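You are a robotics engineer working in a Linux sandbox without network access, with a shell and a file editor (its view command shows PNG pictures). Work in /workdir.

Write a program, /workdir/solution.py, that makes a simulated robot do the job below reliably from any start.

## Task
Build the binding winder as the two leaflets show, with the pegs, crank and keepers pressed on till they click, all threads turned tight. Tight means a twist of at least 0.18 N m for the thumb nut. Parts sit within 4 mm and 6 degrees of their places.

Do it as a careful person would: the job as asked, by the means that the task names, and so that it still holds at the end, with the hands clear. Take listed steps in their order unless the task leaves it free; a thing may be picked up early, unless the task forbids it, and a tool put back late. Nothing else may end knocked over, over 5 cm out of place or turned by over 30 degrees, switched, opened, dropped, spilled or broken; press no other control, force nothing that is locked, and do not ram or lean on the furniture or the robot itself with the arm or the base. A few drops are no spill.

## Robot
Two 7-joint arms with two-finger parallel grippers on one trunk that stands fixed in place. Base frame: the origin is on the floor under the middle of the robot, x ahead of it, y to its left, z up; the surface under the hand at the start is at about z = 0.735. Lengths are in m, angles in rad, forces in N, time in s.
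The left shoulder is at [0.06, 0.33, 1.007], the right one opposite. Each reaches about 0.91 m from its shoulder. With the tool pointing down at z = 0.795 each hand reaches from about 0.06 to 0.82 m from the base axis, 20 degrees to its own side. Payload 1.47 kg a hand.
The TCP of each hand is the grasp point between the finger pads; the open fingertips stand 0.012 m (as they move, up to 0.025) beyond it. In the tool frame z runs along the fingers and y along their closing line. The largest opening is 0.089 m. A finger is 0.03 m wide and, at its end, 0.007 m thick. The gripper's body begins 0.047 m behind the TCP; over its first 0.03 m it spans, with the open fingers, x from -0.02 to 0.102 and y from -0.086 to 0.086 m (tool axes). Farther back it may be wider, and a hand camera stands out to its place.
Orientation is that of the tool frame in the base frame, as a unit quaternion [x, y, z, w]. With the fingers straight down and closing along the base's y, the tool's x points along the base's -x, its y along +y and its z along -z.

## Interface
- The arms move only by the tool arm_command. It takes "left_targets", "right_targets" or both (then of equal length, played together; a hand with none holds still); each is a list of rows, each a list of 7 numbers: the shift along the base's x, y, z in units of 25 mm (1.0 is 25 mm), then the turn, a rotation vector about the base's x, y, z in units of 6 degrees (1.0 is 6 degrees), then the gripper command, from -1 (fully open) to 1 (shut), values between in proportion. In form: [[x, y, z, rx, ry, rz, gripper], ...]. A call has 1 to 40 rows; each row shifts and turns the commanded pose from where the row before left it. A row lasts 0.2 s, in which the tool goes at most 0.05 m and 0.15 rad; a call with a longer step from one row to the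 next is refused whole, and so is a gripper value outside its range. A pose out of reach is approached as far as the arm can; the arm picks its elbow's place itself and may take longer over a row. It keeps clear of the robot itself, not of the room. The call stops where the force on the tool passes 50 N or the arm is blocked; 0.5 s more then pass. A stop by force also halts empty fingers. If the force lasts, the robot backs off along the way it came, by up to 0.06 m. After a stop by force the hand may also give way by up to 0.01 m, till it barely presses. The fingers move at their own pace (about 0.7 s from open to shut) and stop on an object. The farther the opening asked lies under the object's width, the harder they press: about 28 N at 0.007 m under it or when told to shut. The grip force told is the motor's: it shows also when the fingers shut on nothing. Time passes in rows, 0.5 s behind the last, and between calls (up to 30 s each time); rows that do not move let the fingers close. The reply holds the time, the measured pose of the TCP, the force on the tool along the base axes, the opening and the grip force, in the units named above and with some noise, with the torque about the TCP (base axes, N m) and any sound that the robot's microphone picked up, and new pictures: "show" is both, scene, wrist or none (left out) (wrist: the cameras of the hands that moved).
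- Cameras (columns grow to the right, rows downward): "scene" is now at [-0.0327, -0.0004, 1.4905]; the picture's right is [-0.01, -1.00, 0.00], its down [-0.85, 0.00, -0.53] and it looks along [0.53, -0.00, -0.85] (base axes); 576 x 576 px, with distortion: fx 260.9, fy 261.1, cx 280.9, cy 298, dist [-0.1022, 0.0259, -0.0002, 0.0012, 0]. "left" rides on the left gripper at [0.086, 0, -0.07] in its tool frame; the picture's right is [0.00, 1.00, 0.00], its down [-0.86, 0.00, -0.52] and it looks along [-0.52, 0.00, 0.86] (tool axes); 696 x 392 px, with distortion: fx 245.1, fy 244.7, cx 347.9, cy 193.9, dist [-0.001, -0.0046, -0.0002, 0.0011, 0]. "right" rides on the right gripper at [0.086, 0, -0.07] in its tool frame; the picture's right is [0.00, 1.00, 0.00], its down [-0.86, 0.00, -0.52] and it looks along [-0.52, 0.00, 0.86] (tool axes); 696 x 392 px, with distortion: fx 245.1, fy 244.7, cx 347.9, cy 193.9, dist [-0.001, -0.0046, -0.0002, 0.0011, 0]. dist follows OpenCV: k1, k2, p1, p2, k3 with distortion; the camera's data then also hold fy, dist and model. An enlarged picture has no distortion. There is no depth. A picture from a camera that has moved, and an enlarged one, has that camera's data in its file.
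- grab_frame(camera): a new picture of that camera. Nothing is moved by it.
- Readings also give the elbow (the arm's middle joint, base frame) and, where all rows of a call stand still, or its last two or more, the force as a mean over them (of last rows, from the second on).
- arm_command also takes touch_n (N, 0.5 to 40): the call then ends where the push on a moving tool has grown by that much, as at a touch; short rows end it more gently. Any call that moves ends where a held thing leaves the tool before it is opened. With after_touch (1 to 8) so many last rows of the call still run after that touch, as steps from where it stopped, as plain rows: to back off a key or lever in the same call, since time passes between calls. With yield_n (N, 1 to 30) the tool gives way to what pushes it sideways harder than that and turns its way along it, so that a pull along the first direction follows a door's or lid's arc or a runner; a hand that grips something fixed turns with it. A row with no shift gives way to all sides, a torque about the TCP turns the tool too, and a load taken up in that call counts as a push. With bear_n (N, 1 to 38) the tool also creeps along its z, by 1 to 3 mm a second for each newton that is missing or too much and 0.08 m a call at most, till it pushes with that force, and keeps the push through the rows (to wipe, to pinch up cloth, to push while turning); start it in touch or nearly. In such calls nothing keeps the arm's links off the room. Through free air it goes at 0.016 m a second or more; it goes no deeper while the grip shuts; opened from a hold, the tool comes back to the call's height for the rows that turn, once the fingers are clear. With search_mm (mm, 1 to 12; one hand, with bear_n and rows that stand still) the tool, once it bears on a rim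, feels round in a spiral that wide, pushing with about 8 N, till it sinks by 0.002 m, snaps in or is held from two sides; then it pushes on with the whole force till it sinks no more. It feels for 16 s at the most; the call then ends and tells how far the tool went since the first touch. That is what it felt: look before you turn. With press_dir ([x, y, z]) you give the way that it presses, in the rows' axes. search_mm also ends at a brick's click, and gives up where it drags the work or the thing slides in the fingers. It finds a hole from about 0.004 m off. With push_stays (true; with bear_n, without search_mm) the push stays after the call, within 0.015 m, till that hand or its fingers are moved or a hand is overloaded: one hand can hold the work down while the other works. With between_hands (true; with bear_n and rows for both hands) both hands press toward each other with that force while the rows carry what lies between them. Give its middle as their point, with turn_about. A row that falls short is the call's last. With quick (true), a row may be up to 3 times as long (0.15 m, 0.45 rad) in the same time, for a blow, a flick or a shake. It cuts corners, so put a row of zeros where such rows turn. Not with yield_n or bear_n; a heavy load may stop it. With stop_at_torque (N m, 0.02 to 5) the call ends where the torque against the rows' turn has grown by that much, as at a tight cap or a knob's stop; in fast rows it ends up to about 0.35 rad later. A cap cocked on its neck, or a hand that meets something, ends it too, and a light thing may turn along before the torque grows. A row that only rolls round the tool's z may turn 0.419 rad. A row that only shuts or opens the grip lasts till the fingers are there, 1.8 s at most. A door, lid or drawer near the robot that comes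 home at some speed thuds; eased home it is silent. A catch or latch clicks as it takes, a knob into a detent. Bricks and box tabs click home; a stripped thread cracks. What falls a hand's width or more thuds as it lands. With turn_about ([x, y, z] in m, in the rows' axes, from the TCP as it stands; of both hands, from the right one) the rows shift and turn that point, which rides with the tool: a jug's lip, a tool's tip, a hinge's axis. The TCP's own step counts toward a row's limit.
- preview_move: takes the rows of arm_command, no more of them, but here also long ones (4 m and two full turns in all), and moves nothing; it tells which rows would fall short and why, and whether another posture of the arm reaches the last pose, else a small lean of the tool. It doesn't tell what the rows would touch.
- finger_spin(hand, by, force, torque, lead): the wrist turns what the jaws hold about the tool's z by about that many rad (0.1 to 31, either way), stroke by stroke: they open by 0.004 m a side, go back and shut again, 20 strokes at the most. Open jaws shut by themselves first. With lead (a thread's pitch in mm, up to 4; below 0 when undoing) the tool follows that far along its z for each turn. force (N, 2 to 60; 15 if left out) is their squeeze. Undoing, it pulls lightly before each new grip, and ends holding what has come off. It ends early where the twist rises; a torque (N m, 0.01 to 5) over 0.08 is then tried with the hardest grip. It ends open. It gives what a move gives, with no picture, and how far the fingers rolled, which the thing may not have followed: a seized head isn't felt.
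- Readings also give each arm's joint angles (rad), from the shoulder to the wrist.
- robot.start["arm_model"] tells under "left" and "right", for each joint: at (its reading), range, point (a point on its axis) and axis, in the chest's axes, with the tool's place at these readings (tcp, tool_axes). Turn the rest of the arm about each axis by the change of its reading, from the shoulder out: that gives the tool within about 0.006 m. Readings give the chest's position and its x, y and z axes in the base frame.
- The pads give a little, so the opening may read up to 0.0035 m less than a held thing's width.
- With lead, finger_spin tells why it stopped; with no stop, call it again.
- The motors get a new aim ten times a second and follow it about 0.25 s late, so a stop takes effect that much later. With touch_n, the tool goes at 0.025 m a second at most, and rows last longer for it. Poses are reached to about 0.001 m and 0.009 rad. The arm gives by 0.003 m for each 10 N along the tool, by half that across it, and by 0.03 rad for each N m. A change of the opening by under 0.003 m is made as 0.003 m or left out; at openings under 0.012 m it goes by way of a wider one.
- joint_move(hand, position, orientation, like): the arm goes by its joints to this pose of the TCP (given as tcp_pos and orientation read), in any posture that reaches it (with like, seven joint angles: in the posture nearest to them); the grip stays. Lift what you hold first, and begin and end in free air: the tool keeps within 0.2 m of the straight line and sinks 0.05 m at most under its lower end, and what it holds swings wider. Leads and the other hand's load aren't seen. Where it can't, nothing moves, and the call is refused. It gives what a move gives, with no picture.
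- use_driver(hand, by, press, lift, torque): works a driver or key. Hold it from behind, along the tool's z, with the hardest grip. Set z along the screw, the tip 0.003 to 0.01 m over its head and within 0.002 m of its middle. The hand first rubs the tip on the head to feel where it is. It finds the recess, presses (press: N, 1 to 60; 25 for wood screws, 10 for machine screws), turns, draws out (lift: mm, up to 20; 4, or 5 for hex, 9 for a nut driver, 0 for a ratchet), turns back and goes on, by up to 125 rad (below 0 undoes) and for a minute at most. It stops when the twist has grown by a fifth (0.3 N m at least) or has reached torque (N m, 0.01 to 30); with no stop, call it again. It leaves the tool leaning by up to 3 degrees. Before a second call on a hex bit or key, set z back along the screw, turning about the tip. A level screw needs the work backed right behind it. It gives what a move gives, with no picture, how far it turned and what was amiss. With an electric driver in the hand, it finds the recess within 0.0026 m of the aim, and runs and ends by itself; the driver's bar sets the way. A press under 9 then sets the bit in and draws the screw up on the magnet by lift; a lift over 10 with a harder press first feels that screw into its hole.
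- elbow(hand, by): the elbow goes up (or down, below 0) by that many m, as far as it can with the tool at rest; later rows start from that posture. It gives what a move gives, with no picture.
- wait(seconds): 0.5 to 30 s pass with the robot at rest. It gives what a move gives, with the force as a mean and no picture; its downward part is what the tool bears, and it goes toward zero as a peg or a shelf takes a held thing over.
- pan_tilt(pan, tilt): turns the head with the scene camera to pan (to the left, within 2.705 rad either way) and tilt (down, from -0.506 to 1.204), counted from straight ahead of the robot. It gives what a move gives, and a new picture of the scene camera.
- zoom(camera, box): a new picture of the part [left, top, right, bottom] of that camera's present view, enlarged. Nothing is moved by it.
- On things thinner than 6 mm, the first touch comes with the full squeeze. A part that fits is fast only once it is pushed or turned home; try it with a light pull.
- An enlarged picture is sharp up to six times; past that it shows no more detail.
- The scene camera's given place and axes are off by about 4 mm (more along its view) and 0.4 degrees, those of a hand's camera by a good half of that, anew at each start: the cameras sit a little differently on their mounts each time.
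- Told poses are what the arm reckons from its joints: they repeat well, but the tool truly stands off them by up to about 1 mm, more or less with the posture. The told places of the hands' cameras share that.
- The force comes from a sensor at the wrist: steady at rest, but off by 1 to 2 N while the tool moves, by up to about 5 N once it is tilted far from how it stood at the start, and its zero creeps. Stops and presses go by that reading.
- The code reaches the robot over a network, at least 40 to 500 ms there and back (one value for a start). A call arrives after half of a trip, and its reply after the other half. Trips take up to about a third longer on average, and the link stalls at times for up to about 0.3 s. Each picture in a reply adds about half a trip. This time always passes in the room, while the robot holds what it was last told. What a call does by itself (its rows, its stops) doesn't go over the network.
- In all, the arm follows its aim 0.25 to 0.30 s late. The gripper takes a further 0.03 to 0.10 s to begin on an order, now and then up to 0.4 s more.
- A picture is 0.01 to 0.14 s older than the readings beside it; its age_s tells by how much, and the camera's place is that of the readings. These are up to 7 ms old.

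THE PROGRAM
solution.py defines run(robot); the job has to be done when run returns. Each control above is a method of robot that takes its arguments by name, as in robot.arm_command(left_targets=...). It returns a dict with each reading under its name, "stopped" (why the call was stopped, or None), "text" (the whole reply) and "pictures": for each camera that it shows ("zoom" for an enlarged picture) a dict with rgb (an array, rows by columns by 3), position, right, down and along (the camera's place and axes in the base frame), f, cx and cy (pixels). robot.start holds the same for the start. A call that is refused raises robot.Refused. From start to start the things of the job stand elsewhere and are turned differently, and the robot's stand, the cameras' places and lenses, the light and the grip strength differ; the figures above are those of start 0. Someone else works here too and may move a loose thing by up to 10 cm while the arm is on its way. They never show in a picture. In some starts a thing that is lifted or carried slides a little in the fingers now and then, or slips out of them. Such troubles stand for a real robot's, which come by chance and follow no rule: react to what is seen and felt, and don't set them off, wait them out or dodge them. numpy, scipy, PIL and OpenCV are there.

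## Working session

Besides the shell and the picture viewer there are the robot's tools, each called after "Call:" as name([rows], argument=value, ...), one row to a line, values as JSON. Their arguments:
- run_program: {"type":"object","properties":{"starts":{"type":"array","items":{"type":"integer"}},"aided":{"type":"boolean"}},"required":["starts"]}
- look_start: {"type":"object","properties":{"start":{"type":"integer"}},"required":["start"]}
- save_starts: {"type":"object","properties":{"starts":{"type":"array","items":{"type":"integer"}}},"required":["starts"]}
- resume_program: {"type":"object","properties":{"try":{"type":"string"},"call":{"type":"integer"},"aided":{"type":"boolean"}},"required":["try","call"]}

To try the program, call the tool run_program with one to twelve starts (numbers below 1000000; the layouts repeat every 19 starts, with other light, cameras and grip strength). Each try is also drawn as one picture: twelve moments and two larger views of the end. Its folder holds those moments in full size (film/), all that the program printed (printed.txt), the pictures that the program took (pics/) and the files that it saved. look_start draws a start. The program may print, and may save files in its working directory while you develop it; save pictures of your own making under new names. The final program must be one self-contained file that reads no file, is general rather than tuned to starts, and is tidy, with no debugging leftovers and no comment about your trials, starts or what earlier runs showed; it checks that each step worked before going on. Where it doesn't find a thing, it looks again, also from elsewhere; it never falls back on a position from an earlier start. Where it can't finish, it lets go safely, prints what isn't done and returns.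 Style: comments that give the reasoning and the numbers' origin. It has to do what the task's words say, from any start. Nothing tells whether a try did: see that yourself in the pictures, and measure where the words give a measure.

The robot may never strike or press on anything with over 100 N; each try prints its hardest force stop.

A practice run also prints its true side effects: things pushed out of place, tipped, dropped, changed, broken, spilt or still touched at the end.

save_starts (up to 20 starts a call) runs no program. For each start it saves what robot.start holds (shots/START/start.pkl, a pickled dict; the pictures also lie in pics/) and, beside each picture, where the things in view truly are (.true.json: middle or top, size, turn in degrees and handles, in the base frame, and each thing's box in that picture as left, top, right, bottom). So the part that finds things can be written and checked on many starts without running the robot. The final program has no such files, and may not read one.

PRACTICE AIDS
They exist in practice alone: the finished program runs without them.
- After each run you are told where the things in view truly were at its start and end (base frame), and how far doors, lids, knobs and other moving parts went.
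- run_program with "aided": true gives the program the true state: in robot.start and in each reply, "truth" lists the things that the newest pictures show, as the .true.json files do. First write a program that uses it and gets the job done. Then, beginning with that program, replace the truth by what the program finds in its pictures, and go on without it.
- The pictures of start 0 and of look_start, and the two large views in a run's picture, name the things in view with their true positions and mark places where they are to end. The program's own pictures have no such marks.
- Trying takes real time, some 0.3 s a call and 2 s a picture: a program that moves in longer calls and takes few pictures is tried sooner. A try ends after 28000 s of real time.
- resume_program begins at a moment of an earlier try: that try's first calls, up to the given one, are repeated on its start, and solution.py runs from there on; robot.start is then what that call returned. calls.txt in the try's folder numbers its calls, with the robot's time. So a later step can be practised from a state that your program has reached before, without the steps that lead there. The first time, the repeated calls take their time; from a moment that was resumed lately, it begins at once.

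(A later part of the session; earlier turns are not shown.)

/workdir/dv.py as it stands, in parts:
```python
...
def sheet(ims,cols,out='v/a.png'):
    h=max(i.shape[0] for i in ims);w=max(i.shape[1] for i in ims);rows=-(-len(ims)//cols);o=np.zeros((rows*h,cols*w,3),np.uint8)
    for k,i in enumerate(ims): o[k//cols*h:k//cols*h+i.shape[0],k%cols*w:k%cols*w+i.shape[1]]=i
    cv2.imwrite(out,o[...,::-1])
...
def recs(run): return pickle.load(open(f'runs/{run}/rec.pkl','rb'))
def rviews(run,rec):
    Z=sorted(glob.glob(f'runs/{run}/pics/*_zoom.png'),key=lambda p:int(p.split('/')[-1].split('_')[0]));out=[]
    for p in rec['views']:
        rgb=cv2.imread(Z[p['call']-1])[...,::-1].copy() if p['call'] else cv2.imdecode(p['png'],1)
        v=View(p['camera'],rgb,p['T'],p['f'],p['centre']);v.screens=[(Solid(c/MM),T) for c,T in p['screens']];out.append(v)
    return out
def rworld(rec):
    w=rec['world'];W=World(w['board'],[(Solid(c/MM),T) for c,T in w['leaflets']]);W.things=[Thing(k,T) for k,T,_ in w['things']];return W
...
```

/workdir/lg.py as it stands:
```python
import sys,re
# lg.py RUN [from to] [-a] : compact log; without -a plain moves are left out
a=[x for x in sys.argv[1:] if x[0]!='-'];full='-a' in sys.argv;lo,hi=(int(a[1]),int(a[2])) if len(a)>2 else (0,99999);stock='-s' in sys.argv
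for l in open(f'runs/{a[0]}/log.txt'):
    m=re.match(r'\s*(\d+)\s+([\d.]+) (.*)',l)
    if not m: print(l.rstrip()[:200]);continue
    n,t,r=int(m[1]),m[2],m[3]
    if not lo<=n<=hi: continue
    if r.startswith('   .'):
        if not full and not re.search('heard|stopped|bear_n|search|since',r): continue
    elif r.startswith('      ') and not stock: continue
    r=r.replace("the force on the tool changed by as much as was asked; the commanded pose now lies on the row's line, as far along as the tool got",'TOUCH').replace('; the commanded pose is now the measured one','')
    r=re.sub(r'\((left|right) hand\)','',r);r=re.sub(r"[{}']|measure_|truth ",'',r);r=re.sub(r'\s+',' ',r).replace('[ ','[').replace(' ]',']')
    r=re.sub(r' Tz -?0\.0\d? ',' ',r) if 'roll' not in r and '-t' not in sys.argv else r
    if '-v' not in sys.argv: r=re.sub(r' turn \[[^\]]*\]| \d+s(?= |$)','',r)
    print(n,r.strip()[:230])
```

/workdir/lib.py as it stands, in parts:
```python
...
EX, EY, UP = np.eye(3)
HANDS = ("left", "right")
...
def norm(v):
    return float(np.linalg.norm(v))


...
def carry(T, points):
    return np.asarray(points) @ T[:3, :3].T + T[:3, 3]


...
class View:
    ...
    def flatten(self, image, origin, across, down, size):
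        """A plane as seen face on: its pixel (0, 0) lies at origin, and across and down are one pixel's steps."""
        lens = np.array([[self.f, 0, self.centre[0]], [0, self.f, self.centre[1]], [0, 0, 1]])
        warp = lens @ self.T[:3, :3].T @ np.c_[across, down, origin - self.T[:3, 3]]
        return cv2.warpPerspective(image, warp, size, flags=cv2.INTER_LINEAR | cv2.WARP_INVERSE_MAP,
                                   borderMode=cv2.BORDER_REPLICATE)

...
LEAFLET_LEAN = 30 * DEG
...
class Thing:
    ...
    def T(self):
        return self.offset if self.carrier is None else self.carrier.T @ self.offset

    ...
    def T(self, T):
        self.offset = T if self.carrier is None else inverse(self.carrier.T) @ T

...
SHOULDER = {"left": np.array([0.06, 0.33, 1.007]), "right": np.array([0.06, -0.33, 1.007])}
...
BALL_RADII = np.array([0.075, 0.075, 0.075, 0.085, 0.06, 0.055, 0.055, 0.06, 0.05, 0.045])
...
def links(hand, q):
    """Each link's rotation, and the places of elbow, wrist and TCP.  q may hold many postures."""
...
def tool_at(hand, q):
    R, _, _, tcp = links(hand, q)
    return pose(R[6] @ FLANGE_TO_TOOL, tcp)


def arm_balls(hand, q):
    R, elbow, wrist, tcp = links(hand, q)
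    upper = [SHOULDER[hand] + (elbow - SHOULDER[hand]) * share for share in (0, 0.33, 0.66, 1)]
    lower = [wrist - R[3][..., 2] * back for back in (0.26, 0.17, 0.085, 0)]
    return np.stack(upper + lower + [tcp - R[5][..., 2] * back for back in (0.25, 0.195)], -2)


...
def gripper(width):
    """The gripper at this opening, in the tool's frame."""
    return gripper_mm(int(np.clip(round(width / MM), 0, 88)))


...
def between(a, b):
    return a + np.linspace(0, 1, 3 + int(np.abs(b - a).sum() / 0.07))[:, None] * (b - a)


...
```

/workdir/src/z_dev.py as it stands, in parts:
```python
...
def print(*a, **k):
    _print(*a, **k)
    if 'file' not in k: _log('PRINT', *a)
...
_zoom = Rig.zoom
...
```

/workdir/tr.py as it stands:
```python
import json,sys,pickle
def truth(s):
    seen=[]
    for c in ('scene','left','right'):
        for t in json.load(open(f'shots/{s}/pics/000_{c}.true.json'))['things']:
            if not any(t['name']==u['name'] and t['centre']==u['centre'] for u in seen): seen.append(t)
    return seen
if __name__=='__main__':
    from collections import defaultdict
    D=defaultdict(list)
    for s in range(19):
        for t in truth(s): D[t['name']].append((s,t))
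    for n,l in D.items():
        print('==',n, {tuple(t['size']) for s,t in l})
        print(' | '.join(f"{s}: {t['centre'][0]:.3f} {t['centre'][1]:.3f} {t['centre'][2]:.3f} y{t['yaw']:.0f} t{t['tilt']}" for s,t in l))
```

Call:
run_program(starts=[2,3,4,5,9,10], aided=true)

```text
start 2: the program ran to its end; ended at 677 s after 417 calls; force stops 0; side effects: none; picture: runs/019_start2/film.png
truly, at the start (base frame, m): winder base middle [0.346, 0.092, 0.755], turned -3.0 degrees; forked upright middle [0.552, 0.175, 0.79], turned -68.0 degrees; forked upright middle [0.383, -0.019, 0.79], turned -117.0 degrees; reel axle middle [0.596, -0.071, 0.811], turned -165.0 degrees; binding roll middle [0.286, -0.039, 0.76], turned 124.0 degrees; reel disc middle [0.371, -0.317, 0.75], turned -126.0 degrees; fork keeper middle [0.358, 0.427, 0.754], turned -4.0 degrees; guide peg middle [0.509, -0.369, 0.742], turned 122.0 degrees; fork keeper middle [0.529, 0.08, 0.754], turned 162.0 degrees; guide peg middle [0.355, -0.134, 0.751], turned 161.0 degrees; thumb nut middle [0.508, 0.241, 0.75], turned -58.0 degrees; red crank middle [0.601, 0.248, 0.748], turned -111.0 degrees; winder project board middle [0.43, 0.05, 0.739], turned -90.0 degrees; spindle rest block middle [0.505, -0.19, 0.757], turned -90.0 degrees; leaflet middle [0.795, 0.131, 0.868], turned -83.0 degrees
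truly, at the end (base frame, m): winder base middle [0.346, 0.092, 0.755], turned -4.0 degrees; forked upright middle [0.552, 0.175, 0.79], turned -69.0 degrees; forked upright middle [0.383, -0.019, 0.79], turned -117.0 degrees; reel axle middle [0.503, -0.193, 0.815], turned -151.0 degrees; binding roll middle [0.502, -0.193, 0.801], turned -10.0 degrees; reel disc middle [0.503, -0.193, 0.823], turned 27.0 degrees; fork keeper middle [0.358, 0.427, 0.754], turned -4.0 degrees; guide peg middle [0.321, 0.042, 0.792], turned 122.0 degrees; fork keeper middle [0.529, 0.08, 0.754], turned 162.0 degrees; guide peg middle [0.355, -0.134, 0.751], turned 161.0 degrees; thumb nut middle [0.503, -0.193, 0.836], turned -117.0 degrees; red crank middle [0.52, -0.191, 0.887], turned 7.0 degrees; winder project board middle [0.43, 0.05, 0.739], turned -90.0 degrees; spindle rest block middle [0.503, -0.193, 0.757], turned -90.0 degrees
Trying again: no way was found for the right arm
Stopped, because the arms cannot get clear of the work. Not done: press the left peg in, press the right peg in, set the left upright in, set the right upright in, lay the reel into the forks, press the first keeper on, press the second keeper on.

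start 3: the program ran to its end; ended at 1287 s after 660 calls; force stops 0; side effects: none; picture: runs/019_start3/film.png
truly, at the start (base frame, m): winder base middle [0.497, 0.069, 0.755], turned 39.0 degrees; forked upright middle [0.224, 0.169, 0.79], turned 166.0 degrees; forked upright middle [0.309, 0.45, 0.781], turned 115.0 degrees; reel axle middle [0.524, -0.136, 0.811], turned 162.0 degrees; binding roll middle [0.33, -0.074, 0.76], turned 71.0 degrees; reel disc middle [0.281, -0.213, 0.75], turned -69.0 degrees; fork keeper middle [0.257, 0.255, 0.754], turned 178.0 degrees; guide peg middle [0.255, 0.089, 0.751], turned -43.0 degrees; fork keeper middle [0.348, 0.006, 0.754], turned -164.0 degrees; guide peg middle [0.409, -0.07, 0.751], turned 159.0 degrees; thumb nut middle [0.331, 0.082, 0.75], turned -86.0 degrees; red crank middle [0.555, 0.376, 0.751], turned 165.0 degrees; spindle rest block middle [0.455, -0.19, 0.757], turned -90.0 degrees; winder project board middle [0.38, 0.05, 0.739], turned -90.0 degrees
truly, at the end (base frame, m): winder base middle [0.497, 0.069, 0.755], turned 39.0 degrees; forked upright middle [0.446, 0.06, 0.796], turned 39.0 degrees; forked upright middle [0.416, 0.147, 0.766], turned -51.0 degrees; reel axle middle [0.454, -0.193, 0.815], turned -75.0 degrees; binding roll middle [0.454, -0.194, 0.801], turned -135.0 degrees; reel disc middle [0.454, -0.193, 0.823], turned -140.0 degrees; fork keeper middle [0.257, 0.255, 0.754], turned 178.0 degrees; guide peg middle [0.512, 0.014, 0.782], turned -74.0 degrees; fork keeper middle [0.348, 0.006, 0.754], turned -164.0 degrees; guide peg middle [0.546, 0.042, 0.782], turned -124.0 degrees; thumb nut middle [0.454, -0.193, 0.836], turned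 132.0 degrees; red crank middle [0.467, -0.181, 0.887], turned 43.0 degrees
Trying again: the fingers did not close on the nut as meant
Trying again: the left arm was stopped on its way: stopped (left hand): the held thing left the tool; the commanded pose is now the measured one
Trying again: the upright is not where it was
Trying again: the upright is not where it was
Trying again: the upright is not where it was
Trying again: the upright is not where it was
Trying again: the upright is not where it was
Trying again: the upright is not where it was
Trying again: the upright is not where it was
Trying again: the upright is not where it was
Trying again: the upright is not where it was
Stopped, because the upright could not be put in its place. Not done: set the right upright in, lay the reel into the forks, press the first keeper on, press the second keeper on.

start 4: the program ran to its end; ended at 1227 s after 727 calls; force stops 0; side effects: none; picture: runs/019_start4/film.png
truly, at the start (base frame, m): winder base middle [0.4, 0.044, 0.755], turned 90.0 degrees; forked upright middle [0.626, 0.43, 0.79], turned 15.0 degrees; forked upright middle [0.338, 0.482, 0.79], turned 70.0 degrees; reel axle middle [0.551, -0.252, 0.802], turned 16.0 degrees; binding roll middle [0.536, 0.297, 0.76], turned 161.0 degrees; reel disc middle [0.4, -0.152, 0.75], turned 142.0 degrees; fork keeper middle [0.629, 0.151, 0.754], turned -165.0 degrees; guide peg middle [0.603, 0.1, 0.751], turned -95.0 degrees; fork keeper middle [0.408, 0.587, 0.745], turned 90.0 degrees; guide peg middle [0.711, 0.02, 0.742], turned 7.0 degrees; thumb nut middle [0.392, 0.289, 0.75], turned 83.0 degrees; red crank middle [0.524, 0.448, 0.753], turned -22.0 degrees; winder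 project board middle [0.48, 0.15, 0.739], turned -90.0 degrees; spindle rest block middle [0.555, -0.09, 0.757], turned -90.0 degrees; reel leaflet middle [0.782, -0.247, 0.855], turned -95.0 degrees
truly, at the end (base frame, m): winder base middle [0.4, 0.044, 0.755], turned 90.0 degrees; forked upright middle [0.375, 0.089, 0.796], turned 90.0 degrees; forked upright middle [0.375, -0.001, 0.796], turned -90.0 degrees; reel axle middle [0.376, 0.051, 0.825], turned 0.0 degrees; binding roll middle [0.376, 0.037, 0.824], turned 180.0 degrees; reel disc middle [0.376, 0.06, 0.825], turned 0.0 degrees; fork keeper middle [0.375, 0.089, 0.843], turned -91.0 degrees; guide peg middle [0.452, 0.022, 0.782], turned 44.0 degrees; fork keeper middle [0.375, -0.001, 0.843], turned 90.0 degrees; guide peg middle [0.452, 0.066, 0.782], turned 17.0 degrees; thumb nut middle [0.376, 0.072, 0.825], turned 180.0 degrees; red crank middle [0.371, 0.123, 0.808], turned 180.0 degrees
Trying again: the right arm was stopped on its way: stopped (right hand): the arm was blocked; the commanded pose is now the measured one
Trying again: the reel stuck 28 mm short of its place
The binding winder is built.

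start 5: the program ran to its end; ended at 971 s after 640 calls; force stops 0; side effects: none; picture: runs/019_start5/film.png
truly, at the start (base frame, m): winder base middle [0.579, 0.081, 0.755], turned 91.0 degrees; forked upright middle [0.382, 0.384, 0.79], turned -90.0 degrees; forked upright middle [0.329, 0.18, 0.79], turned 174.0 degrees; reel axle middle [0.605, -0.123, 0.811], turned -13.0 degrees; binding roll middle [0.43, 0.072, 0.76], turned 26.0 degrees; reel disc middle [0.422, -0.212, 0.75], turned 99.0 degrees; fork keeper middle [0.496, 0.293, 0.754], turned 1.0 degrees; guide peg middle [0.356, -0.064, 0.751], turned -135.0 degrees; fork keeper middle [0.381, 0.321, 0.754], turned 21.0 degrees; guide peg middle [0.443, -0.098, 0.751], turned 66.0 degrees; thumb nut middle [0.431, 0.231, 0.75], turned -16.0 degrees; red crank middle [0.602, 0.353, 0.753], turned -99.0 degrees; spindle rest block middle [0.55, -0.132, 0.757], turned -90.0 degrees; winder project board middle [0.476, 0.108, 0.739], turned -90.0 degrees; leaflet middle [0.815, 0.127, 0.868], turned -99.0 degrees
truly, at the end (base frame, m): winder base middle [0.578, 0.081, 0.755], turned 91.0 degrees; forked upright middle [0.553, 0.036, 0.796], turned 92.0 degrees; forked upright middle [0.552, 0.126, 0.796], turned 92.0 degrees; reel axle middle [0.552, 0.088, 0.825], turned 1.0 degrees; binding roll middle [0.553, 0.074, 0.825], turned 1.0 degrees; reel disc middle [0.552, 0.096, 0.825], turned 1.0 degrees; fork keeper middle [0.552, 0.126, 0.843], turned -88.0 degrees; guide peg middle [0.63, 0.061, 0.782], turned 127.0 degrees; fork keeper middle [0.553, 0.036, 0.843], turned -88.0 degrees; guide peg middle [0.629, 0.104, 0.782], turned 89.0 degrees; thumb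 nut middle [0.552, 0.109, 0.825], turned 1.0 degrees; red crank middle [0.55, 0.16, 0.807], turned -178.0 degrees
The binding winder is built.

start 9: the program ran to its end; ended at 1120 s after 709 calls; force stops 0; side effects: none; picture: runs/019_start9/film.png
truly, at the start (base frame, m): winder base middle [0.504, 0.214, 0.755], turned -60.0 degrees; forked upright middle [0.342, 0.268, 0.79], turned 128.0 degrees; forked upright middle [0.24, 0.413, 0.79], turned 46.0 degrees; reel axle middle [0.395, -0.094, 0.811], turned 57.0 degrees; binding roll middle [0.248, 0.094, 0.76], turned 19.0 degrees; reel disc middle [0.256, -0.163, 0.75], turned 179.0 degrees; fork keeper middle [0.497, 0.043, 0.754], turned -100.0 degrees; guide peg middle [0.329, 0.066, 0.751], turned 110.0 degrees; fork keeper middle [0.316, 0.336, 0.754], turned 140.0 degrees; guide peg middle [0.295, -0.061, 0.751], turned -9.0 degrees; thumb nut middle [0.434, 0.42, 0.75], turned -127.0 degrees; red crank middle [0.51, 0.53, 0.752], turned -6.0 degrees; spindle rest block middle [0.455, -0.094, 0.757], turned -90.0 degrees; winder project board middle [0.378, 0.145, 0.739], turned -90.0 degrees; leaflet middle [0.738, 0.165, 0.868], turned -86.0 degrees
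truly, at the end (base frame, m): winder base middle [0.504, 0.214, 0.755], turned -60.0 degrees; forked upright middle [0.503, 0.266, 0.796], turned -60.0 degrees; forked upright middle [0.549, 0.188, 0.796], turned 120.0 degrees; reel axle middle [0.53, 0.22, 0.825], turned -150.0 degrees; binding roll middle [0.523, 0.232, 0.825], turned 30.0 degrees; reel disc middle [0.534, 0.213, 0.824], turned -150.0 degrees; fork keeper middle [0.549, 0.188, 0.843], turned -60.0 degrees; guide peg middle [0.448, 0.207, 0.782], turned -137.0 degrees; fork keeper middle [0.503, 0.266, 0.843], turned -60.0 degrees; guide peg middle [0.47, 0.169, 0.782], turned -150.0 degrees; thumb nut middle [0.541, 0.202, 0.825], turned -150.0 degrees; red crank middle [0.564, 0.156, 0.807], turned -150.0 degrees
Trying again: the fingers did not close on the nut as meant
Trying again: the reel stuck 28 mm short of its place
The binding winder is built.

start 10: the program ran to its end; ended at 1600 s after 808 calls; force stops 0; side effects: none; picture: runs/019_start10/film.png
truly, at the start (base frame, m): winder base middle [0.297, 0.122, 0.755], turned 112.0 degrees; forked upright middle [0.351, 0.538, 0.781], turned 30.0 degrees; forked upright middle [0.501, 0.478, 0.79], turned -87.0 degrees; reel axle middle [0.544, -0.263, 0.811], turned -65.0 degrees; binding roll middle [0.525, 0.136, 0.76], turned -148.0 degrees; reel disc middle [0.314, -0.128, 0.75], turned -91.0 degrees; fork keeper middle [0.377, 0.419, 0.754], turned -154.0 degrees; guide peg middle [0.341, -0.254, 0.751], turned 122.0 degrees; fork keeper middle [0.543, 0.295, 0.754], turned -93.0 degrees; guide peg middle [0.223, -0.096, 0.751], turned 172.0 degrees; thumb nut middle [0.228, 0.444, 0.75],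 turned 20.0 degrees; red crank middle [0.563, 0.247, 0.749], turned 169.0 degrees; spindle rest block middle [0.455, -0.14, 0.757], turned -90.0 degrees; winder project board middle [0.38, 0.1, 0.739], turned -90.0 degrees; leaflet middle [0.725, 0.193, 0.868], turned -92.0 degrees
truly, at the end (base frame, m): winder base middle [0.297, 0.122, 0.755], turned 112.0 degrees; forked upright middle [0.291, 0.071, 0.796], turned 112.0 degrees; forked upright middle [0.257, 0.154, 0.796], turned 112.0 degrees; reel axle middle [0.273, 0.119, 0.825], turned -158.0 degrees; binding roll middle [0.278, 0.106, 0.825], turned 22.0 degrees; reel disc middle [0.27, 0.127, 0.825], turned 22.0 degrees; fork keeper middle [0.257, 0.154, 0.843], turned 112.0 degrees; guide peg middle [0.337, 0.162, 0.781], turned -146.0 degrees; fork keeper middle [0.291, 0.071, 0.843], turned 111.0 degrees; guide peg middle [0.354, 0.121, 0.781], turned 103.0 degrees; thumb nut middle [0.265, 0.138, 0.825], turned -158.0 degrees; red crank middle [0.24, 0.183, 0.808], turned -158.0 degrees
Trying again: the nut is not where it was
Trying again: no way was found for the left arm
Trying again: no way was found for the left arm
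The binding winder is built.
```

```bash
cd /workdir; ls runs/019_start5 runs/019_start5/film; for s in 2 3 4 5 9 10; do tail -1 runs/019_start$s/log.txt; done; ls start0/pics pics | head -30
```

```text
runs/019_start5:
calls.txt
ck0.pkl
ck1.pkl
ck10.pkl
ck11.pkl
ck12.pkl
ck13.pkl
ck2.pkl
ck3.pkl
ck4.pkl
ck5.pkl
ck6.pkl
ck7.pkl
ck8.pkl
ck9.pkl
film
film.png
log.txt
pics
printed.txt
rec.pkl
solution.py

runs/019_start5/film:
00_0s.png
01_27s.png
02_96s.png
03_132s.png
04_169s.png
05_242s.png
06_302s.png
07_421s.png
08_533s.png
09_658s.png
10_918s.png
11_971s.png
 417  676.7 END real 1191
 660 1287.1 END real 2105
 727 1227.1 END real 2042
 640  971.2 END real 1706
 709 1120.1 END real 1833
 808 1600.3 END real 2570
pics:

start0/pics:
000_left.json
000_left.png
000_right.json
000_right.png
000_scene.json
000_scene.png
```

View /workdir/runs/019_start5/film.png

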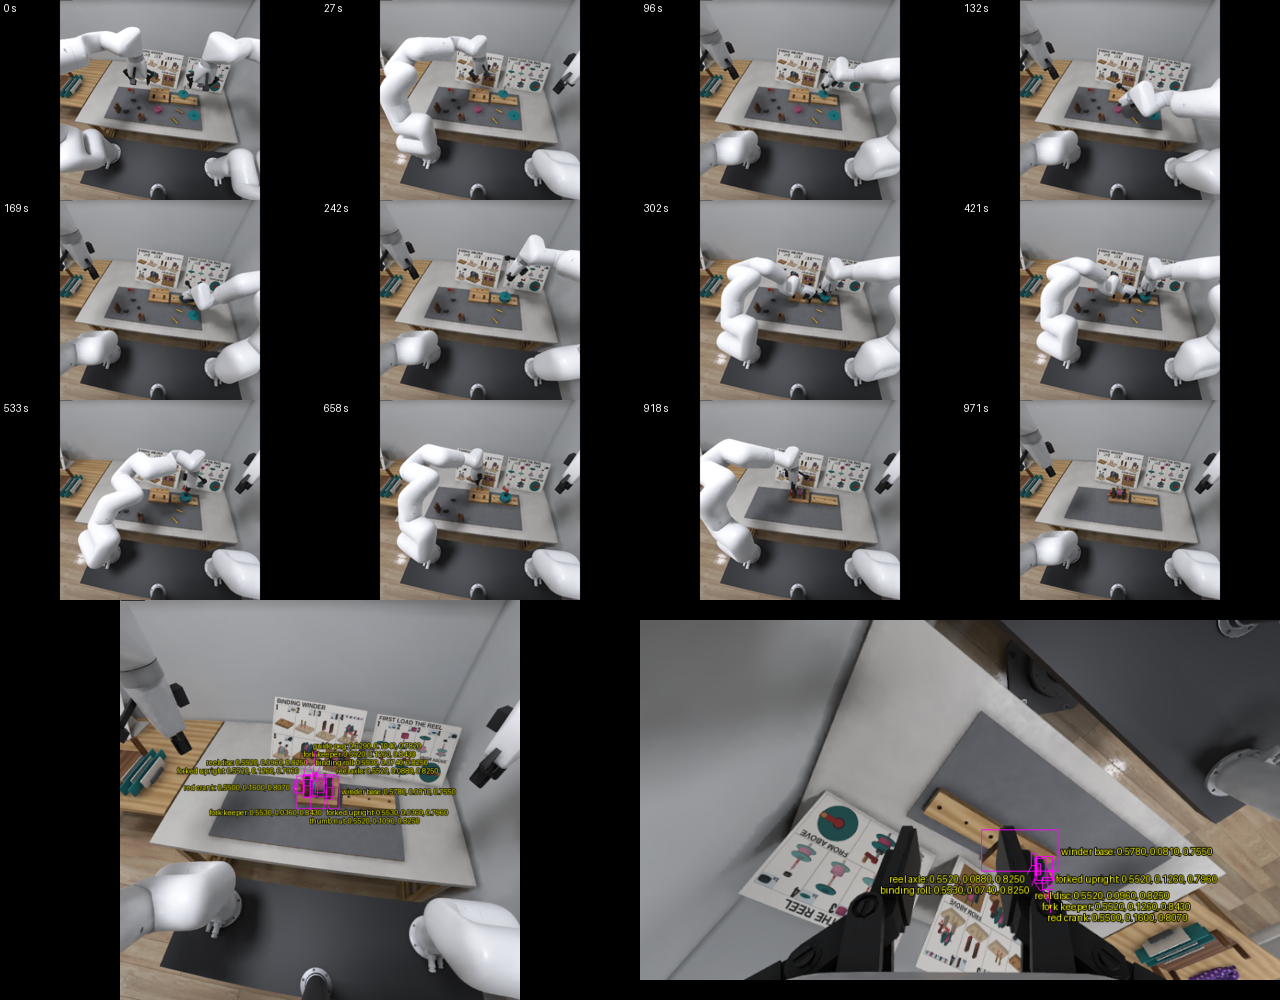

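```bash
cd /workdir; export OMP_NUM_THREADS=1; ls runs/019_start4/pics/*zoom.png | tail -5; python3 - <<'E'
from dv import *
import glob
Z=sorted(glob.glob('runs/019_start4/pics/*_zoom.png'),key=lambda p:int(p.split('/')[-1].split('_')[0]))
r=recs('019_start4')
k=[i for i,x in enumerate(r) if x['name']=='refind' and x['views'][0]['png'] is not None][0]
v=rviews('019_start4',r[k])[0];W=rworld(r[k]);s,T=W.leaflets[0]
down=-UP*np.cos(LEAFLET_LEAN)-T[:3,1]*np.sin(LEAFLET_LEAN)
im=v.flatten(v.rgb,T[:3,3]-T[:3,0]*0.21-down*0.304,T[:3,0]*0.0006,down*0.0006,(700,507))
a=cv2.imread(Z[-4])[...,::-1]
sheet([im,a],2)
E
```

```text
runs/019_start4/pics/756_zoom.png
runs/019_start4/pics/760_zoom.png
runs/019_start4/pics/761_zoom.png
runs/019_start4/pics/762_zoom.png
runs/019_start4/pics/777_zoom.png
```

View /workdir/v/a.png

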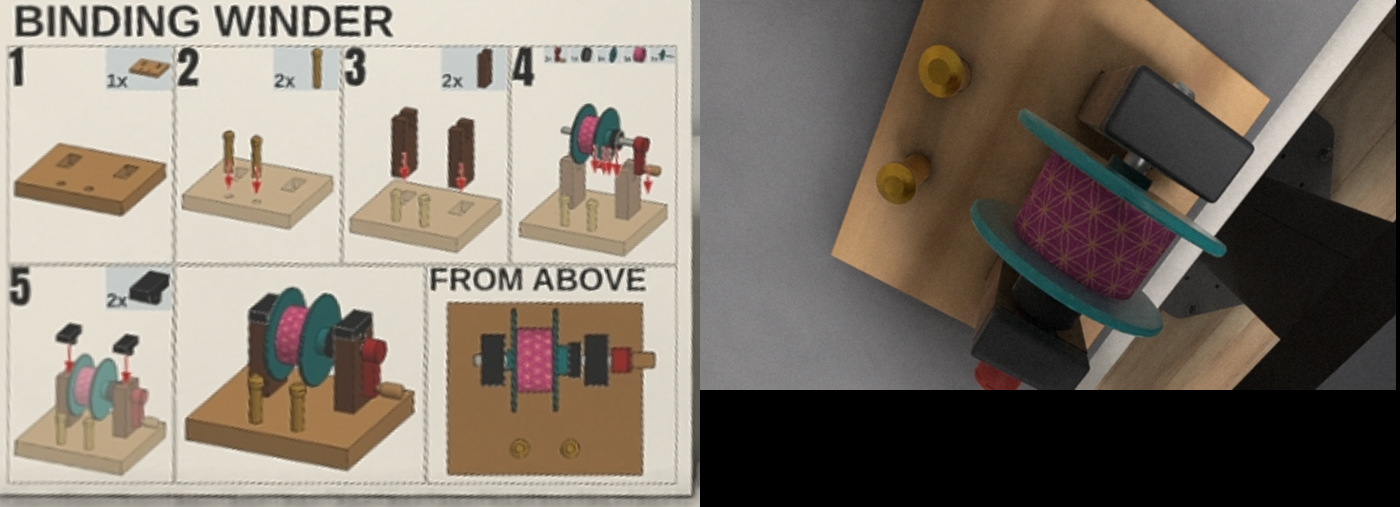

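```bash
cd /workdir; export OMP_NUM_THREADS=1; grep -n "STEP 7" runs/019_start2/log.txt | cut -c1-80; python3 lg.py 019_start2 372 420 | cut -c1-200 | head -40; python3 lg.py 019_start2 400 420 -a | grep " \. " | cut -c1-140 | head -20
```

```text
337: 333  577.1 STEP 7 press the left peg in real 1037
372 REFUSED joint_move joint_move was refused: it found no way there; nothing moved [-0.552, 1.124, 0.559, 2.972, -0.906, -1.154, -1.037] [-1.112, -0.234, 1.325, 3.045, -1.066, -1.423, 0.252]
373 REFUSED joint_move joint_move was refused: it found no way there; nothing moved [-0.552, 1.124, 0.559, 2.972, -0.906, -1.154, -1.037] [-1.112, -0.234, 1.325, 3.045, -1.066, -1.423, 0.252]
374 REFUSED joint_move joint_move was refused: it found no way there; nothing moved [-0.552, 1.124, 0.559, 2.972, -0.906, -1.154, -1.037] [-1.112, -0.234, 1.325, 3.045, -1.066, -1.423, 0.252]
375 REFUSED joint_move joint_move was refused: it found no way there; nothing moved [-0.552, 1.124, 0.559, 2.972, -0.906, -1.154, -1.037] [-1.112, -0.234, 1.325, 3.045, -1.066, -1.423, 0.252]
376 REFUSED joint_move joint_move was refused: it found no way there; nothing moved [-0.552, 1.124, 0.559, 2.972, -0.906, -1.154, -1.037] [-1.112, -0.234, 1.325, 3.045, -1.066, -1.423, 0.252]
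377 REFUSED joint_move joint_move was refused: it found no way there; nothing moved [-0.552, 1.124, 0.559, 2.972, -0.906, -1.154, -1.037] [-1.112, -0.234, 1.325, 3.045, -1.066, -1.423, 0.252]
377 PRINT Trying again: no way was found for the right arm
378 TAKE_STOCK
379 REFUSED joint_move joint_move was refused: it found no way there; nothing moved [-0.552, 1.124, 0.559, 2.972, -0.906, -1.154, -1.037] [-1.112, -0.234, 1.325, 3.045, -1.066, -1.423, 0.252]
380 REFUSED joint_move joint_move was refused: it found no way there; nothing moved [-0.552, 1.124, 0.559, 2.972, -0.906, -1.154, -1.037] [-1.112, -0.234, 1.325, 3.045, -1.066, -1.423, 0.252]
381 REFUSED joint_move joint_move was refused: it found no way there; nothing moved [-0.552, 1.124, 0.559, 2.972, -0.906, -1.154, -1.037] [-1.112, -0.234, 1.325, 3.045, -1.066, -1.423, 0.252]
382 REFUSED joint_move joint_move was refused: it found no way there; nothing moved [-0.552, 1.124, 0.559, 2.972, -0.906, -1.154, -1.037] [-1.112, -0.234, 1.325, 3.045, -1.066, -1.423, 0.252]
383 REFUSED joint_move joint_move was refused: it found no way there; nothing moved [-0.552, 1.124, 0.559, 2.972, -0.906, -1.154, -1.037] [-1.112, -0.234, 1.325, 3.045, -1.066, -1.423, 0.252]
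384 REFUSED joint_move joint_move was refused: it found no way there; nothing moved [-0.552, 1.124, 0.559, 2.972, -0.906, -1.154, -1.037] [-1.112, -0.234, 1.325, 3.045, -1.066, -1.423, 0.252]
385 REFUSED joint_move joint_move was refused: it found no way there; nothing moved [-0.552, 1.124, 0.559, 2.972, -0.906, -1.154, -1.037] [-1.112, -0.234, 1.325, 3.045, -1.066, -1.423, 0.252]
386 TAKE_STOCK
387 REFUSED joint_move joint_move was refused: it found no way there; nothing moved [-0.552, 1.124, 0.559, 2.972, -0.906, -1.154, -1.037] [-1.112, -0.234, 1.325, 3.045, -1.066, -1.423, 0.252]
388 REFUSED joint_move joint_move was refused: it found no way there; nothing moved [-0.552, 1.124, 0.559, 2.972, -0.906, -1.154, -1.037] [-1.112, -0.234, 1.325, 3.045, -1.066, -1.423, 0.252]
389 REFUSED joint_move joint_move was refused: it found no way there; nothing moved [-0.552, 1.124, 0.559, 2.972, -0.906, -1.154, -1.037] [-1.112, -0.234, 1.325, 3.045, -1.066, -1.423, 0.252]
390 REFUSED joint_move joint_move was refused: it found no way there; nothing moved [-0.552, 1.124, 0.559, 2.972, -0.906, -1.154, -1.037] [-1.112, -0.234, 1.325, 3.045, -1.066, -1.423, 0.252]
391 REFUSED joint_move joint_move was refused: it found no way there; nothing moved [-0.552, 1.124, 0.559, 2.972, -0.906, -1.154, -1.037] [-1.112, -0.234, 1.325, 3.045, -1.066, -1.423, 0.252]
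392 REFUSED joint_move joint_move was refused: it found no way there; nothing moved [-0.552, 1.124, 0.559, 2.972, -0.906, -1.154, -1.037] [-1.112, -0.234, 1.325, 3.045, -1.066, -1.423, 0.252]
393 REFUSED joint_move joint_move was refused: it found no way there; nothing moved [-0.552, 1.124, 0.559, 2.972, -0.906, -1.154, -1.037] [-1.112, -0.234, 1.325, 3.045, -1.066, -1.423, 0.252]
394 TAKE_STOCK
395 REFUSED joint_move joint_move was refused: it found no way there; nothing moved [-0.552, 1.124, 0.559, 2.972, -0.906, -1.154, -1.037] [-1.112, -0.234, 1.325, 3.045, -1.066, -1.423, 0.252]
396 REFUSED joint_move joint_move was refused: it found no way there; nothing moved [-0.552, 1.124, 0.559, 2.972, -0.906, -1.154, -1.037] [-1.112, -0.234, 1.325, 3.045, -1.066, -1.423, 0.252]
397 REFUSED joint_move joint_move was refused: it found no way there; nothing moved [-0.552, 1.124, 0.559, 2.972, -0.906, -1.154, -1.037] [-1.112, -0.234, 1.325, 3.045, -1.066, -1.423, 0.252]
398 REFUSED joint_move joint_move was refused: it found no way there; nothing moved [-0.552, 1.124, 0.559, 2.972, -0.906, -1.154, -1.037] [-1.112, -0.234, 1.325, 3.045, -1.066, -1.423, 0.252]
399 REFUSED joint_move joint_move was refused: it found no way there; nothing moved [-0.552, 1.124, 0.559, 2.972, -0.906, -1.154, -1.037] [-1.112, -0.234, 1.325, 3.045, -1.066, -1.423, 0.252]
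400 REFUSED joint_move joint_move was refused: it found no way there; nothing moved [-0.552, 1.124, 0.559, 2.972, -0.906, -1.154, -1.037] [-1.112, -0.234, 1.325, 3.045, -1.066, -1.423, 0.252]
401 REFUSED joint_move joint_move was refused: it found no way there; nothing moved [-0.552, 1.124, 0.559, 2.972, -0.906, -1.154, -1.037] [-1.112, -0.234, 1.325, 3.045, -1.066, -1.423, 0.252]
401 PRINT Stopped, because the arms cannot get clear of the work. Not done: press the left peg in, press the right peg in, set the left upright in, set the right upright in, lay the reel into the fork
402 REFUSED joint_move joint_move was refused: it found no way there; nothing moved [-0.552, 1.124, 0.559, 2.972, -0.906, -1.154, -1.037] [-1.112, -0.234, 1.325, 3.045, -1.066, -1.423, 0.252]
403 REFUSED joint_move joint_move was refused: it found no way there; nothing moved [-0.552, 1.124, 0.559, 2.972, -0.906, -1.154, -1.037] [-1.112, -0.234, 1.325, 3.045, -1.066, -1.423, 0.252]
404 REFUSED joint_move joint_move was refused: it found no way there; nothing moved [-0.552, 1.124, 0.559, 2.972, -0.906, -1.154, -1.037] [-1.112, -0.234, 1.325, 3.045, -1.066, -1.423, 0.252]
405 REFUSED joint_move joint_move was refused: it found no way there; nothing moved [-0.552, 1.124, 0.559, 2.972, -0.906, -1.154, -1.037] [-1.112, -0.234, 1.325, 3.045, -1.066, -1.423, 0.252]
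406 REFUSED joint_move joint_move was refused: it found no way there; nothing moved [-0.552, 1.124, 0.559, 2.972, -0.906, -1.154, -1.037] [-1.112, -0.234, 1.325, 3.045, -1.066, -1.423, 0.252]
407 REFUSED joint_move joint_move was refused: it found no way there; nothing moved [-0.552, 1.124, 0.559, 2.972, -0.906, -1.154, -1.037] [-1.112, -0.234, 1.325, 3.045, -1.066, -1.423, 0.252]
408 REFUSED joint_move joint_move was refused: it found no way there; nothing moved [-0.552, 1.124, 0.559, 2.972, -0.906, -1.154, -1.037] [-1.112, -0.234, 1.325, 3.045, -1.066, -1.423, 0.252]
410 REFUSED joint_move joint_move was refused: it found no way there; nothing moved [-0.552, 1.124, 0.559, 2.972, -0.906, -1.154, -1.037] [-1.112, -0.234, 1.325, 3.045, -1.066, -1.423, 0.252]
409 . a r 6 [288.5 -53.5 822.6] F [0.5, 0.4, 0.3] w 0.0 right hand out of reach, approached as far as the arm can: row 1 (row 1: the arm wou
417 . a r 6 [288.5 -53.5 822.6] F [0.4, 0.3, 0.4] w 0.0 right hand out of reach, approached as far as the arm can: row 1 (row 1: the arm wou
```

```bash
cd /workdir; export OMP_NUM_THREADS=1; grep -n "Trying\|REFUSED" runs/019_start{3,4,9,10}/log.txt | cut -c1-200 | grep -v "upright is not"; for s in 2 3 4 5 9 10; do grep STEP runs/019_start$s/log.txt | awk '{printf "%s:%s ", $4, int($2)}'; echo; done
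```

```text
runs/019_start3/log.txt:153: 146  249.0 PRINT Trying again: the fingers did not close on the nut as meant
runs/019_start3/log.txt:317: 298  544.5 REFUSED joint_move joint_move was refused: it found no way there; nothing moved [-0.099, 0.339, -0.068, 2.016, 0.346, 0.935, 0.916] [0.836, 0.161, 0.143, 2.275,
runs/019_start3/log.txt:516: 491  839.9 PRINT Trying again: the left arm was stopped on its way: stopped (left hand): the held thing left the tool; the commanded pose is now the measured one
runs/019_start4/log.txt:189: 184  342.2 PRINT Trying again: the right arm was stopped on its way: stopped (right hand): the arm was blocked; the commanded pose is now the measured one
runs/019_start4/log.txt:607: 587 1015.2 PRINT Trying again: the reel stuck 28 mm short of its place
runs/019_start9/log.txt:165: 157  267.1 PRINT Trying again: the fingers did not close on the nut as meant
runs/019_start9/log.txt:581: 560  903.1 PRINT Trying again: the reel stuck 28 mm short of its place
runs/019_start10/log.txt:152: 148  297.1 PRINT Trying again: the nut is not where it was
runs/019_start10/log.txt:361: 345  736.7 REFUSED joint_move joint_move was refused: it found no way there; nothing moved [0.485, 0.445, 0.101, 1.819, -0.213, 1.122, -0.803] [0.545, 0.08, 0.139, 2.377,
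runs/019_start10/log.txt:611: 593 1182.8 REFUSED joint_move joint_move was refused: it found no way there; nothing moved [0.072, -0.794, -0.438, 2.075, -0.377, 1.087, 1.314] [-0.606, -0.449, -0.266, 2
runs/019_start10/log.txt:613: 595 1190.1 REFUSED joint_move joint_move was refused: it found no way there; nothing moved [0.145, -0.473, 0.126, 2.054, -0.297, 1.222, 1.686] [-0.553, -0.189, 0.071, 2.5
runs/019_start10/log.txt:621: 603 1212.6 REFUSED joint_move joint_move was refused: it found no way there; nothing moved [-0.656, -0.668, -0.007, 2.26, -1.564, 0.234, 1.244] [-0.983, -0.385, -0.044, 2
runs/019_start10/log.txt:623: 605 1216.3 REFUSED joint_move joint_move was refused: it found no way there; nothing moved [-0.513, -0.569, -0.225, 2.96, -0.576, -0.035, 0.581] [-0.899, -0.336, -0.157, 
runs/019_start10/log.txt:626: 608 1226.3 REFUSED joint_move joint_move was refused: it found no way there; nothing moved [-0.487, -0.387, -0.089, 2.515, -1.288, -0.03, 0.974] [-0.882, -0.246, -0.094, 
runs/019_start10/log.txt:627: 608 1226.3 PRINT Trying again: no way was found for the left arm
runs/019_start10/log.txt:644: 618 1249.5 REFUSED joint_move joint_move was refused: it found no way there; nothing moved [0.312, -0.731, -0.436, 2.325, -0.464, 0.552, 1.986] [-0.522, -0.437, -0.226, 2
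runs/019_start10/log.txt:646: 620 1252.7 REFUSED joint_move joint_move was refused: it found no way there; nothing moved [-0.571, -0.616, 0.117, 1.84, -0.653, 0.585, 1.1] [-0.983, -0.371, 0.066, 2.455
runs/019_start10/log.txt:648: 622 1256.6 REFUSED joint_move joint_move was refused: it found no way there; nothing moved [-0.391, -0.37, 0.131, 1.62, -0.682, 1.037, 1.927] [-0.895, -0.248, 0.073, 2.34
runs/019_start10/log.txt:651: 625 1265.1 REFUSED joint_move joint_move was refused: it found no way there; nothing moved [-0.602, -0.588, -0.185, 2.496, -1.285, -0.087, 1.016] [-0.998, -0.357, -0.09, 
runs/019_start10/log.txt:653: 627 1271.1 REFUSED joint_move joint_move was refused: it found no way there; nothing moved [-0.469, -0.59, 0.161, 1.885, 0.176, 1.206, 1.854] [-0.938, -0.359, 0.091, 2.47
runs/019_start10/log.txt:655: 629 1273.8 REFUSED joint_move joint_move was refused: it found no way there; nothing moved [-0.15, -0.169, 0.258, 2.15, 0.024, 1.038, 1.766] [-0.776, -0.147, 0.138, 2.609
runs/019_start10/log.txt:661: 635 1286.0 REFUSED joint_move joint_move was refused: it found no way there; nothing moved [-1.306, -0.213, -0.009, 2.976, -2.108, -1.251, 0.595] [-1.405, -0.127, 0.018, 
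runs/019_start10/log.txt:662: 635 1286.0 PRINT Trying again: no way was found for the left arm
runs/019_start10/log.txt:665: 637 1288.4 REFUSED joint_move joint_move was refused: it found no way there; nothing moved [-1.283, -0.375, 0.009, 2.913, -2.126, -1.358, 0.801] [-0.728, -0.484, 0.002, 2
0:0 1:48 2:120 3:179 4:226 5:281 6:457 7:577 
0:0 1:48 2:123 3:181 4:228 5:338 6:507 7:619 8:695 9:811 10:904 
0:0 1:52 2:146 3:205 4:259 5:318 6:557 7:663 8:744 9:858 10:904 11:954 12:1059 13:1150 
0:0 1:48 2:120 3:172 4:219 5:266 6:438 7:535 8:602 9:676 10:719 11:763 12:814 13:897 
0:0 1:45 2:115 3:174 4:241 5:341 6:527 7:622 8:686 9:753 10:797 11:849 12:947 13:1040 
0:0 1:62 2:144 3:221 4:289 5:423 6:634 7:820 8:918 9:1028 10:1090 11:1142 12:1394 13:1486 
```

```bash
cd /workdir; export OMP_NUM_THREADS=1; grep -m2 joint_move runs/019_start2/calls.txt | cut -c1-400; grep "^ 409 " runs/019_start2/log.txt | cut -c100-420;  python3 lg.py 019_start2 334 371 -a | cut -c1-170 | tail -24; python3 lg.py 019_start10 575 592 | cut -c1-170
```

```text
1 3.7 s joint_move
2 7.5 s joint_move
, approached as far as the arm can: row 1 (row 1: the arm would meet the robot's body; short by 0.01 m and 0.0 rad)
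345 . a r 2 [514.3 -361.6 855.9] F [0.9, 0.3, -0.8] w 11.9
346 . j r 0 [514. -362. 1016.4] F [0.8, 0.3, -0.6] w 11.9 dq 0.01
347 . j r 0 [568.4 -15.5 1014.3] F [0.3, 0.0, -0.4] w 11.9 dq 0.12
348 . j r 0 [238.6 272.3 1088.2] F [0.3, 0.3, -0.3] w 11.9 dq 0.02
349 . j r 0 [313.1 18.7 917.4] F [0.5, 0.3, -0.2] w 11.9 dq 0.03
350 . j r 0 [312.7 19.5 847.5] F [0.3, 0.4, -0.1] w 11.9 dq 0.06
351 . a r 3 [287. 54. 868.1] F [0.2, 0.1, -0.3] w 11.9
355 . a r 4 [354.8 32.5 868.1] F [0.4, 0.2, -0.1] w 11.9
358 M49 load peg share 0.79 moved [0.1 -0.6 -0.2] | off [-0. -0.6 1.1] tilt 0.5/1 yaw -108.2/123.0
358 M50 flat base share 0.80 moved [0.4 -0.3 -0.7] | off [0.1 -0.1 -0.3] tilt 0.1/0 yaw -3.5/-4.0
359 . a r 2 [312.6 19.6 847.3] F [0.2, 0.0, -0.4] w 11.9
360 . a r 4 [314.1 19.3 810.8] F [0.4, 0.2, -0.2] w 11.9
361 . a r 2 [314.3 20.1 811.8] F [0.4, 0.2, -0.3] w 11.9
362 . a r 2 [314.3 19.3 811.8] F [0.3, 0.3, -0.4] w 11.9
363 . a r 2 [313.4 19.3 811.2] F [0.1, 0.4, -0.5] w 11.9
364 . a r 15 touch_n: 4 [313.6 19.5 802.1] F [0.3, 0.2, 0.3] w 11.9 stopped in row 10 : TOUCH
365 . a r 8 touch_n: 7 [313.4 19.7 801.] F [0.2, 0.3, 1.0] w 11.9 stopped in row 5 : TOUCH
366 . a r 2 [313.4 19.7 801.1] F [0.1, 0.0, 0.2] w 27.6
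367 . a r 3 [307.5 0.8 806.4] F [0.2, 0.4, 0.5] w 27.6
368 . a r 4 [288.4 -53.7 822.7] F [0.4, 0.3, 0.4] w 27.6
369 M51 standing peg True share 0.83 moved [-0.1 -0.1 0.1] seat off [-0.1 0.1 10.8] | off [-0.2 -0.6 0.1] tilt 0.1/1 yaw -120.1/122.0
369 PRESS peg
370 . a r 1 [288.5 -53.5 822.6] F [0.3, 0.4, 0.3] w 0.0
371 REFUSED joint_move joint_move was refused: it found no way there; nothing moved [-0.552, 1.124, 0.559, 2.972, -0.906, -1.154, -1.037] [-1.112, -0.234, 1.325, 3.045, -
577 M82 standing upright True share 0.75 moved [-0.1 -0.1 -0.8] seat off [-0.6 0.4 -0.2] | off [0.3 0.6 -0.8] tilt 1.0/0 yaw 111.8/112.0
577 STEP 11 lay the reel into the forks real 1808
577 PLAN M83 reel l w22 tilt15 az37 c0.5 short0 open38 care1 -> l w22 tilt75 az-69 c2.5 short0 open38 care1 seat real 1810
577 TAKE reel
581 M84 flat block share 0.89 moved [-0.2 0.3 -0.] | off [-0.2 0.4 0.1] tilt 0.1/0 yaw 89.6/-90.0
581 M85 standing reel True share 0.72 moved [0.2 0.1 0.6] seat off [-0.7 0.2 -1.1] | off [-0.5 0.3 -1.] tilt 0.9/0 yaw 37.2/33.0
590 INSERT reel
```

```bash
cd /workdir; export OMP_NUM_THREADS=1; cat > rf.py <<'E'
from dv import *
import re,ast
def seg(p,a,b):
    t=np.clip(((p-a)@(b-a))/((b-a)@(b-a)),0,1);return np.linalg.norm(p-(a+t[:,None]*(b-a)),axis=1)
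def metrics(h,q,w=0.03):
    R,el,wr,tcp=links(h,q);T=tool_at(h,q);G=carry(T,gripper(w).corners);B=arm_balls(h,q)
    col=lambda P:seg(P,SHOULDER[h]-0.3*UP,SHOULDER[h]+0.0*UP)
    tr=lambda P:seg(P,np.array([0,0,.6]),np.array([0,0,1.5]))
    return np.array([col(G).min(),(col(B[5:])-BALL_RADII[5:]).min(),seg(G,SHOULDER[h],el).min(),(seg(B[7:],SHOULDER[h],el)-BALL_RADII[7:]).min(),seg(G,el,wr).min(),tr(G).min(),(tr(B[1:])-BALL_RADII[1:]).min()])*1000
seen=set()
np.set_printoptions(precision=0,suppress=True)
print('            grip-col wrist-col grip-upper wrist-upper grip-fore grip-trunk arm-trunk')
for f in sorted(glob.glob('runs/0*/log.txt')):
    L=open(f).read().split('\n');h=None
    for i,l in enumerate(L):
        m=re.search(r'REFUSED.*?(\[.*?\]) (\[.*?\])',l)
        if m and m.groups() not in seen:
            seen.add(m.groups());a,b=[np.array(ast.literal_eval(x)) for x in m.groups()]
            # which hand: the one whose last logged tcp matches
            best=None
            for hh in HANDS:
                for p in L[max(0,i-60):i][::-1]:
                    mm=re.search(r'\. [aj] %s .*?\[([^\]]*)\] F'%hh[0],p)
                    if mm: 
                        d=norm(np.array(mm.group(1).split(),float)/1000-tool_at(hh,a)[:3,3])
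                        if best is None or d<best[0]: best=(d,hh)
                        break
            h=best[1];M=np.array([metrics(h,q) for q in between(a,b)])
            print(f[5:16],l[:4],h[0],'start',M[0],'min',M.min(0),'end',M[-1],'tcp',tool_at(h,b)[:3,3]*1000)
E
python3 rf.py | cut -c1-190
```

```text
            grip-col wrist-col grip-upper wrist-upper grip-fore grip-trunk arm-trunk
019_start10  345 l start [455. 349. 396. 291.  75. 443. 238.] min [426. 263. 378. 263.  75. 325. 223.] end [426. 263. 378. 263.  76. 325. 224.] tcp [ 462. -116. 1082.]
019_start10  593 l start [408. 313. 386. 289.  76. 550. 267.] min [311. 228. 310. 230.  75. 550. 210.] end [311. 228. 310. 230.  75. 574. 210.] tcp [ 445.  595. 1077.]
019_start10  595 l start [379. 316. 373. 290.  75. 418. 252.] min [343. 242. 339. 243.  75. 418. 231.] end [343. 242. 339. 243.  75. 561. 245.] tcp [539. 475. 983.]
019_start10  603 l start [405. 283. 389. 277.  77. 558. 165.] min [212. 193. 211. 175.  75. 496. 165.] end [212. 193. 211. 175.  75. 496. 196.] tcp [371. 495. 960.]
019_start10  605 l start [242. 128. 242. 133.  75. 525. 203.] min [168. 115. 168. 118.  75. 443. 199.] end [168. 115. 168. 118.  77. 443. 214.] tcp [374. 418. 924.]
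019_start10  608 l start [341. 239. 339. 240.  75. 566. 220.] min [185. 166. 185. 152.  75. 462. 220.] end [185. 166. 185. 152.  76. 462. 235.] tcp [368. 412. 915.]
019_start10  618 l start [399. 272. 382. 269.  77. 514. 278.] min [263. 196. 263. 201.  75. 501. 217.] end [263. 196. 263. 201.  76. 501. 217.] tcp [ 463.  453. 1031.]
019_start10  620 l start [524. 346. 422. 291.  77. 501. 175.] min [322. 250. 316. 239.  75. 501. 173.] end [322. 250. 316. 239.  75. 573. 197.] tcp [ 466.  574. 1091.]
019_start10  622 l start [546. 373. 404. 291.  77. 550. 217.] min [364. 269. 352. 266.  75. 550. 216.] end [364. 269. 352. 266.  76. 619. 230.] tcp [ 496.  613. 1076.]
019_start10  625 l start [347. 242. 343. 244.  76. 566. 189.] min [185. 168. 184. 152.  75. 469. 186.] end [185. 168. 184. 152.  75. 469. 204.] tcp [362. 447. 950.]
019_start10  627 l start [430. 340. 393. 291.  76. 480. 187.] min [356. 245. 350. 247.  75. 480. 182.] end [356. 245. 350. 247.  75. 614. 200.] tcp [ 467.  637. 1093.]
019_start10  629 l start [383. 301. 379. 286.  75. 508. 238.] min [314. 218. 313. 222.  75. 508. 238.] end [314. 218. 313. 222.  75. 559. 253.] tcp [496. 504. 931.]
019_start10  635 l start [100. 109. 100. 103.  72. 379. 240.] min [ 27.  61.  30.  53.  56. 267. 240.] end [ 27.  61.  30.  53.  56. 267. 265.] tcp [176. 243. 992.]
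019_start10  637 l start [108. 125. 105. 115.  68. 379. 192.] min [108. 125. 105. 115.  68. 379. 182.] end [372. 253. 365. 254.  75. 608. 185.] tcp [ 447.  647. 1151.]
019_start2/  371 r start [182.  47. 219. 129.  76. 224. 244.] min [182.  47. 173. 101.  73. 224. 185.] end [182. 105. 173. 101.  73. 225. 185.] tcp [289. -54. 982.]
019_start3/  298 l start [430. 321. 402. 291.  75. 618. 278.] min [430. 281. 390. 275.  75. 316. 182.] end [459. 281. 390. 275.  75. 316. 182.] tcp [ 456. -167. 1083.]
```

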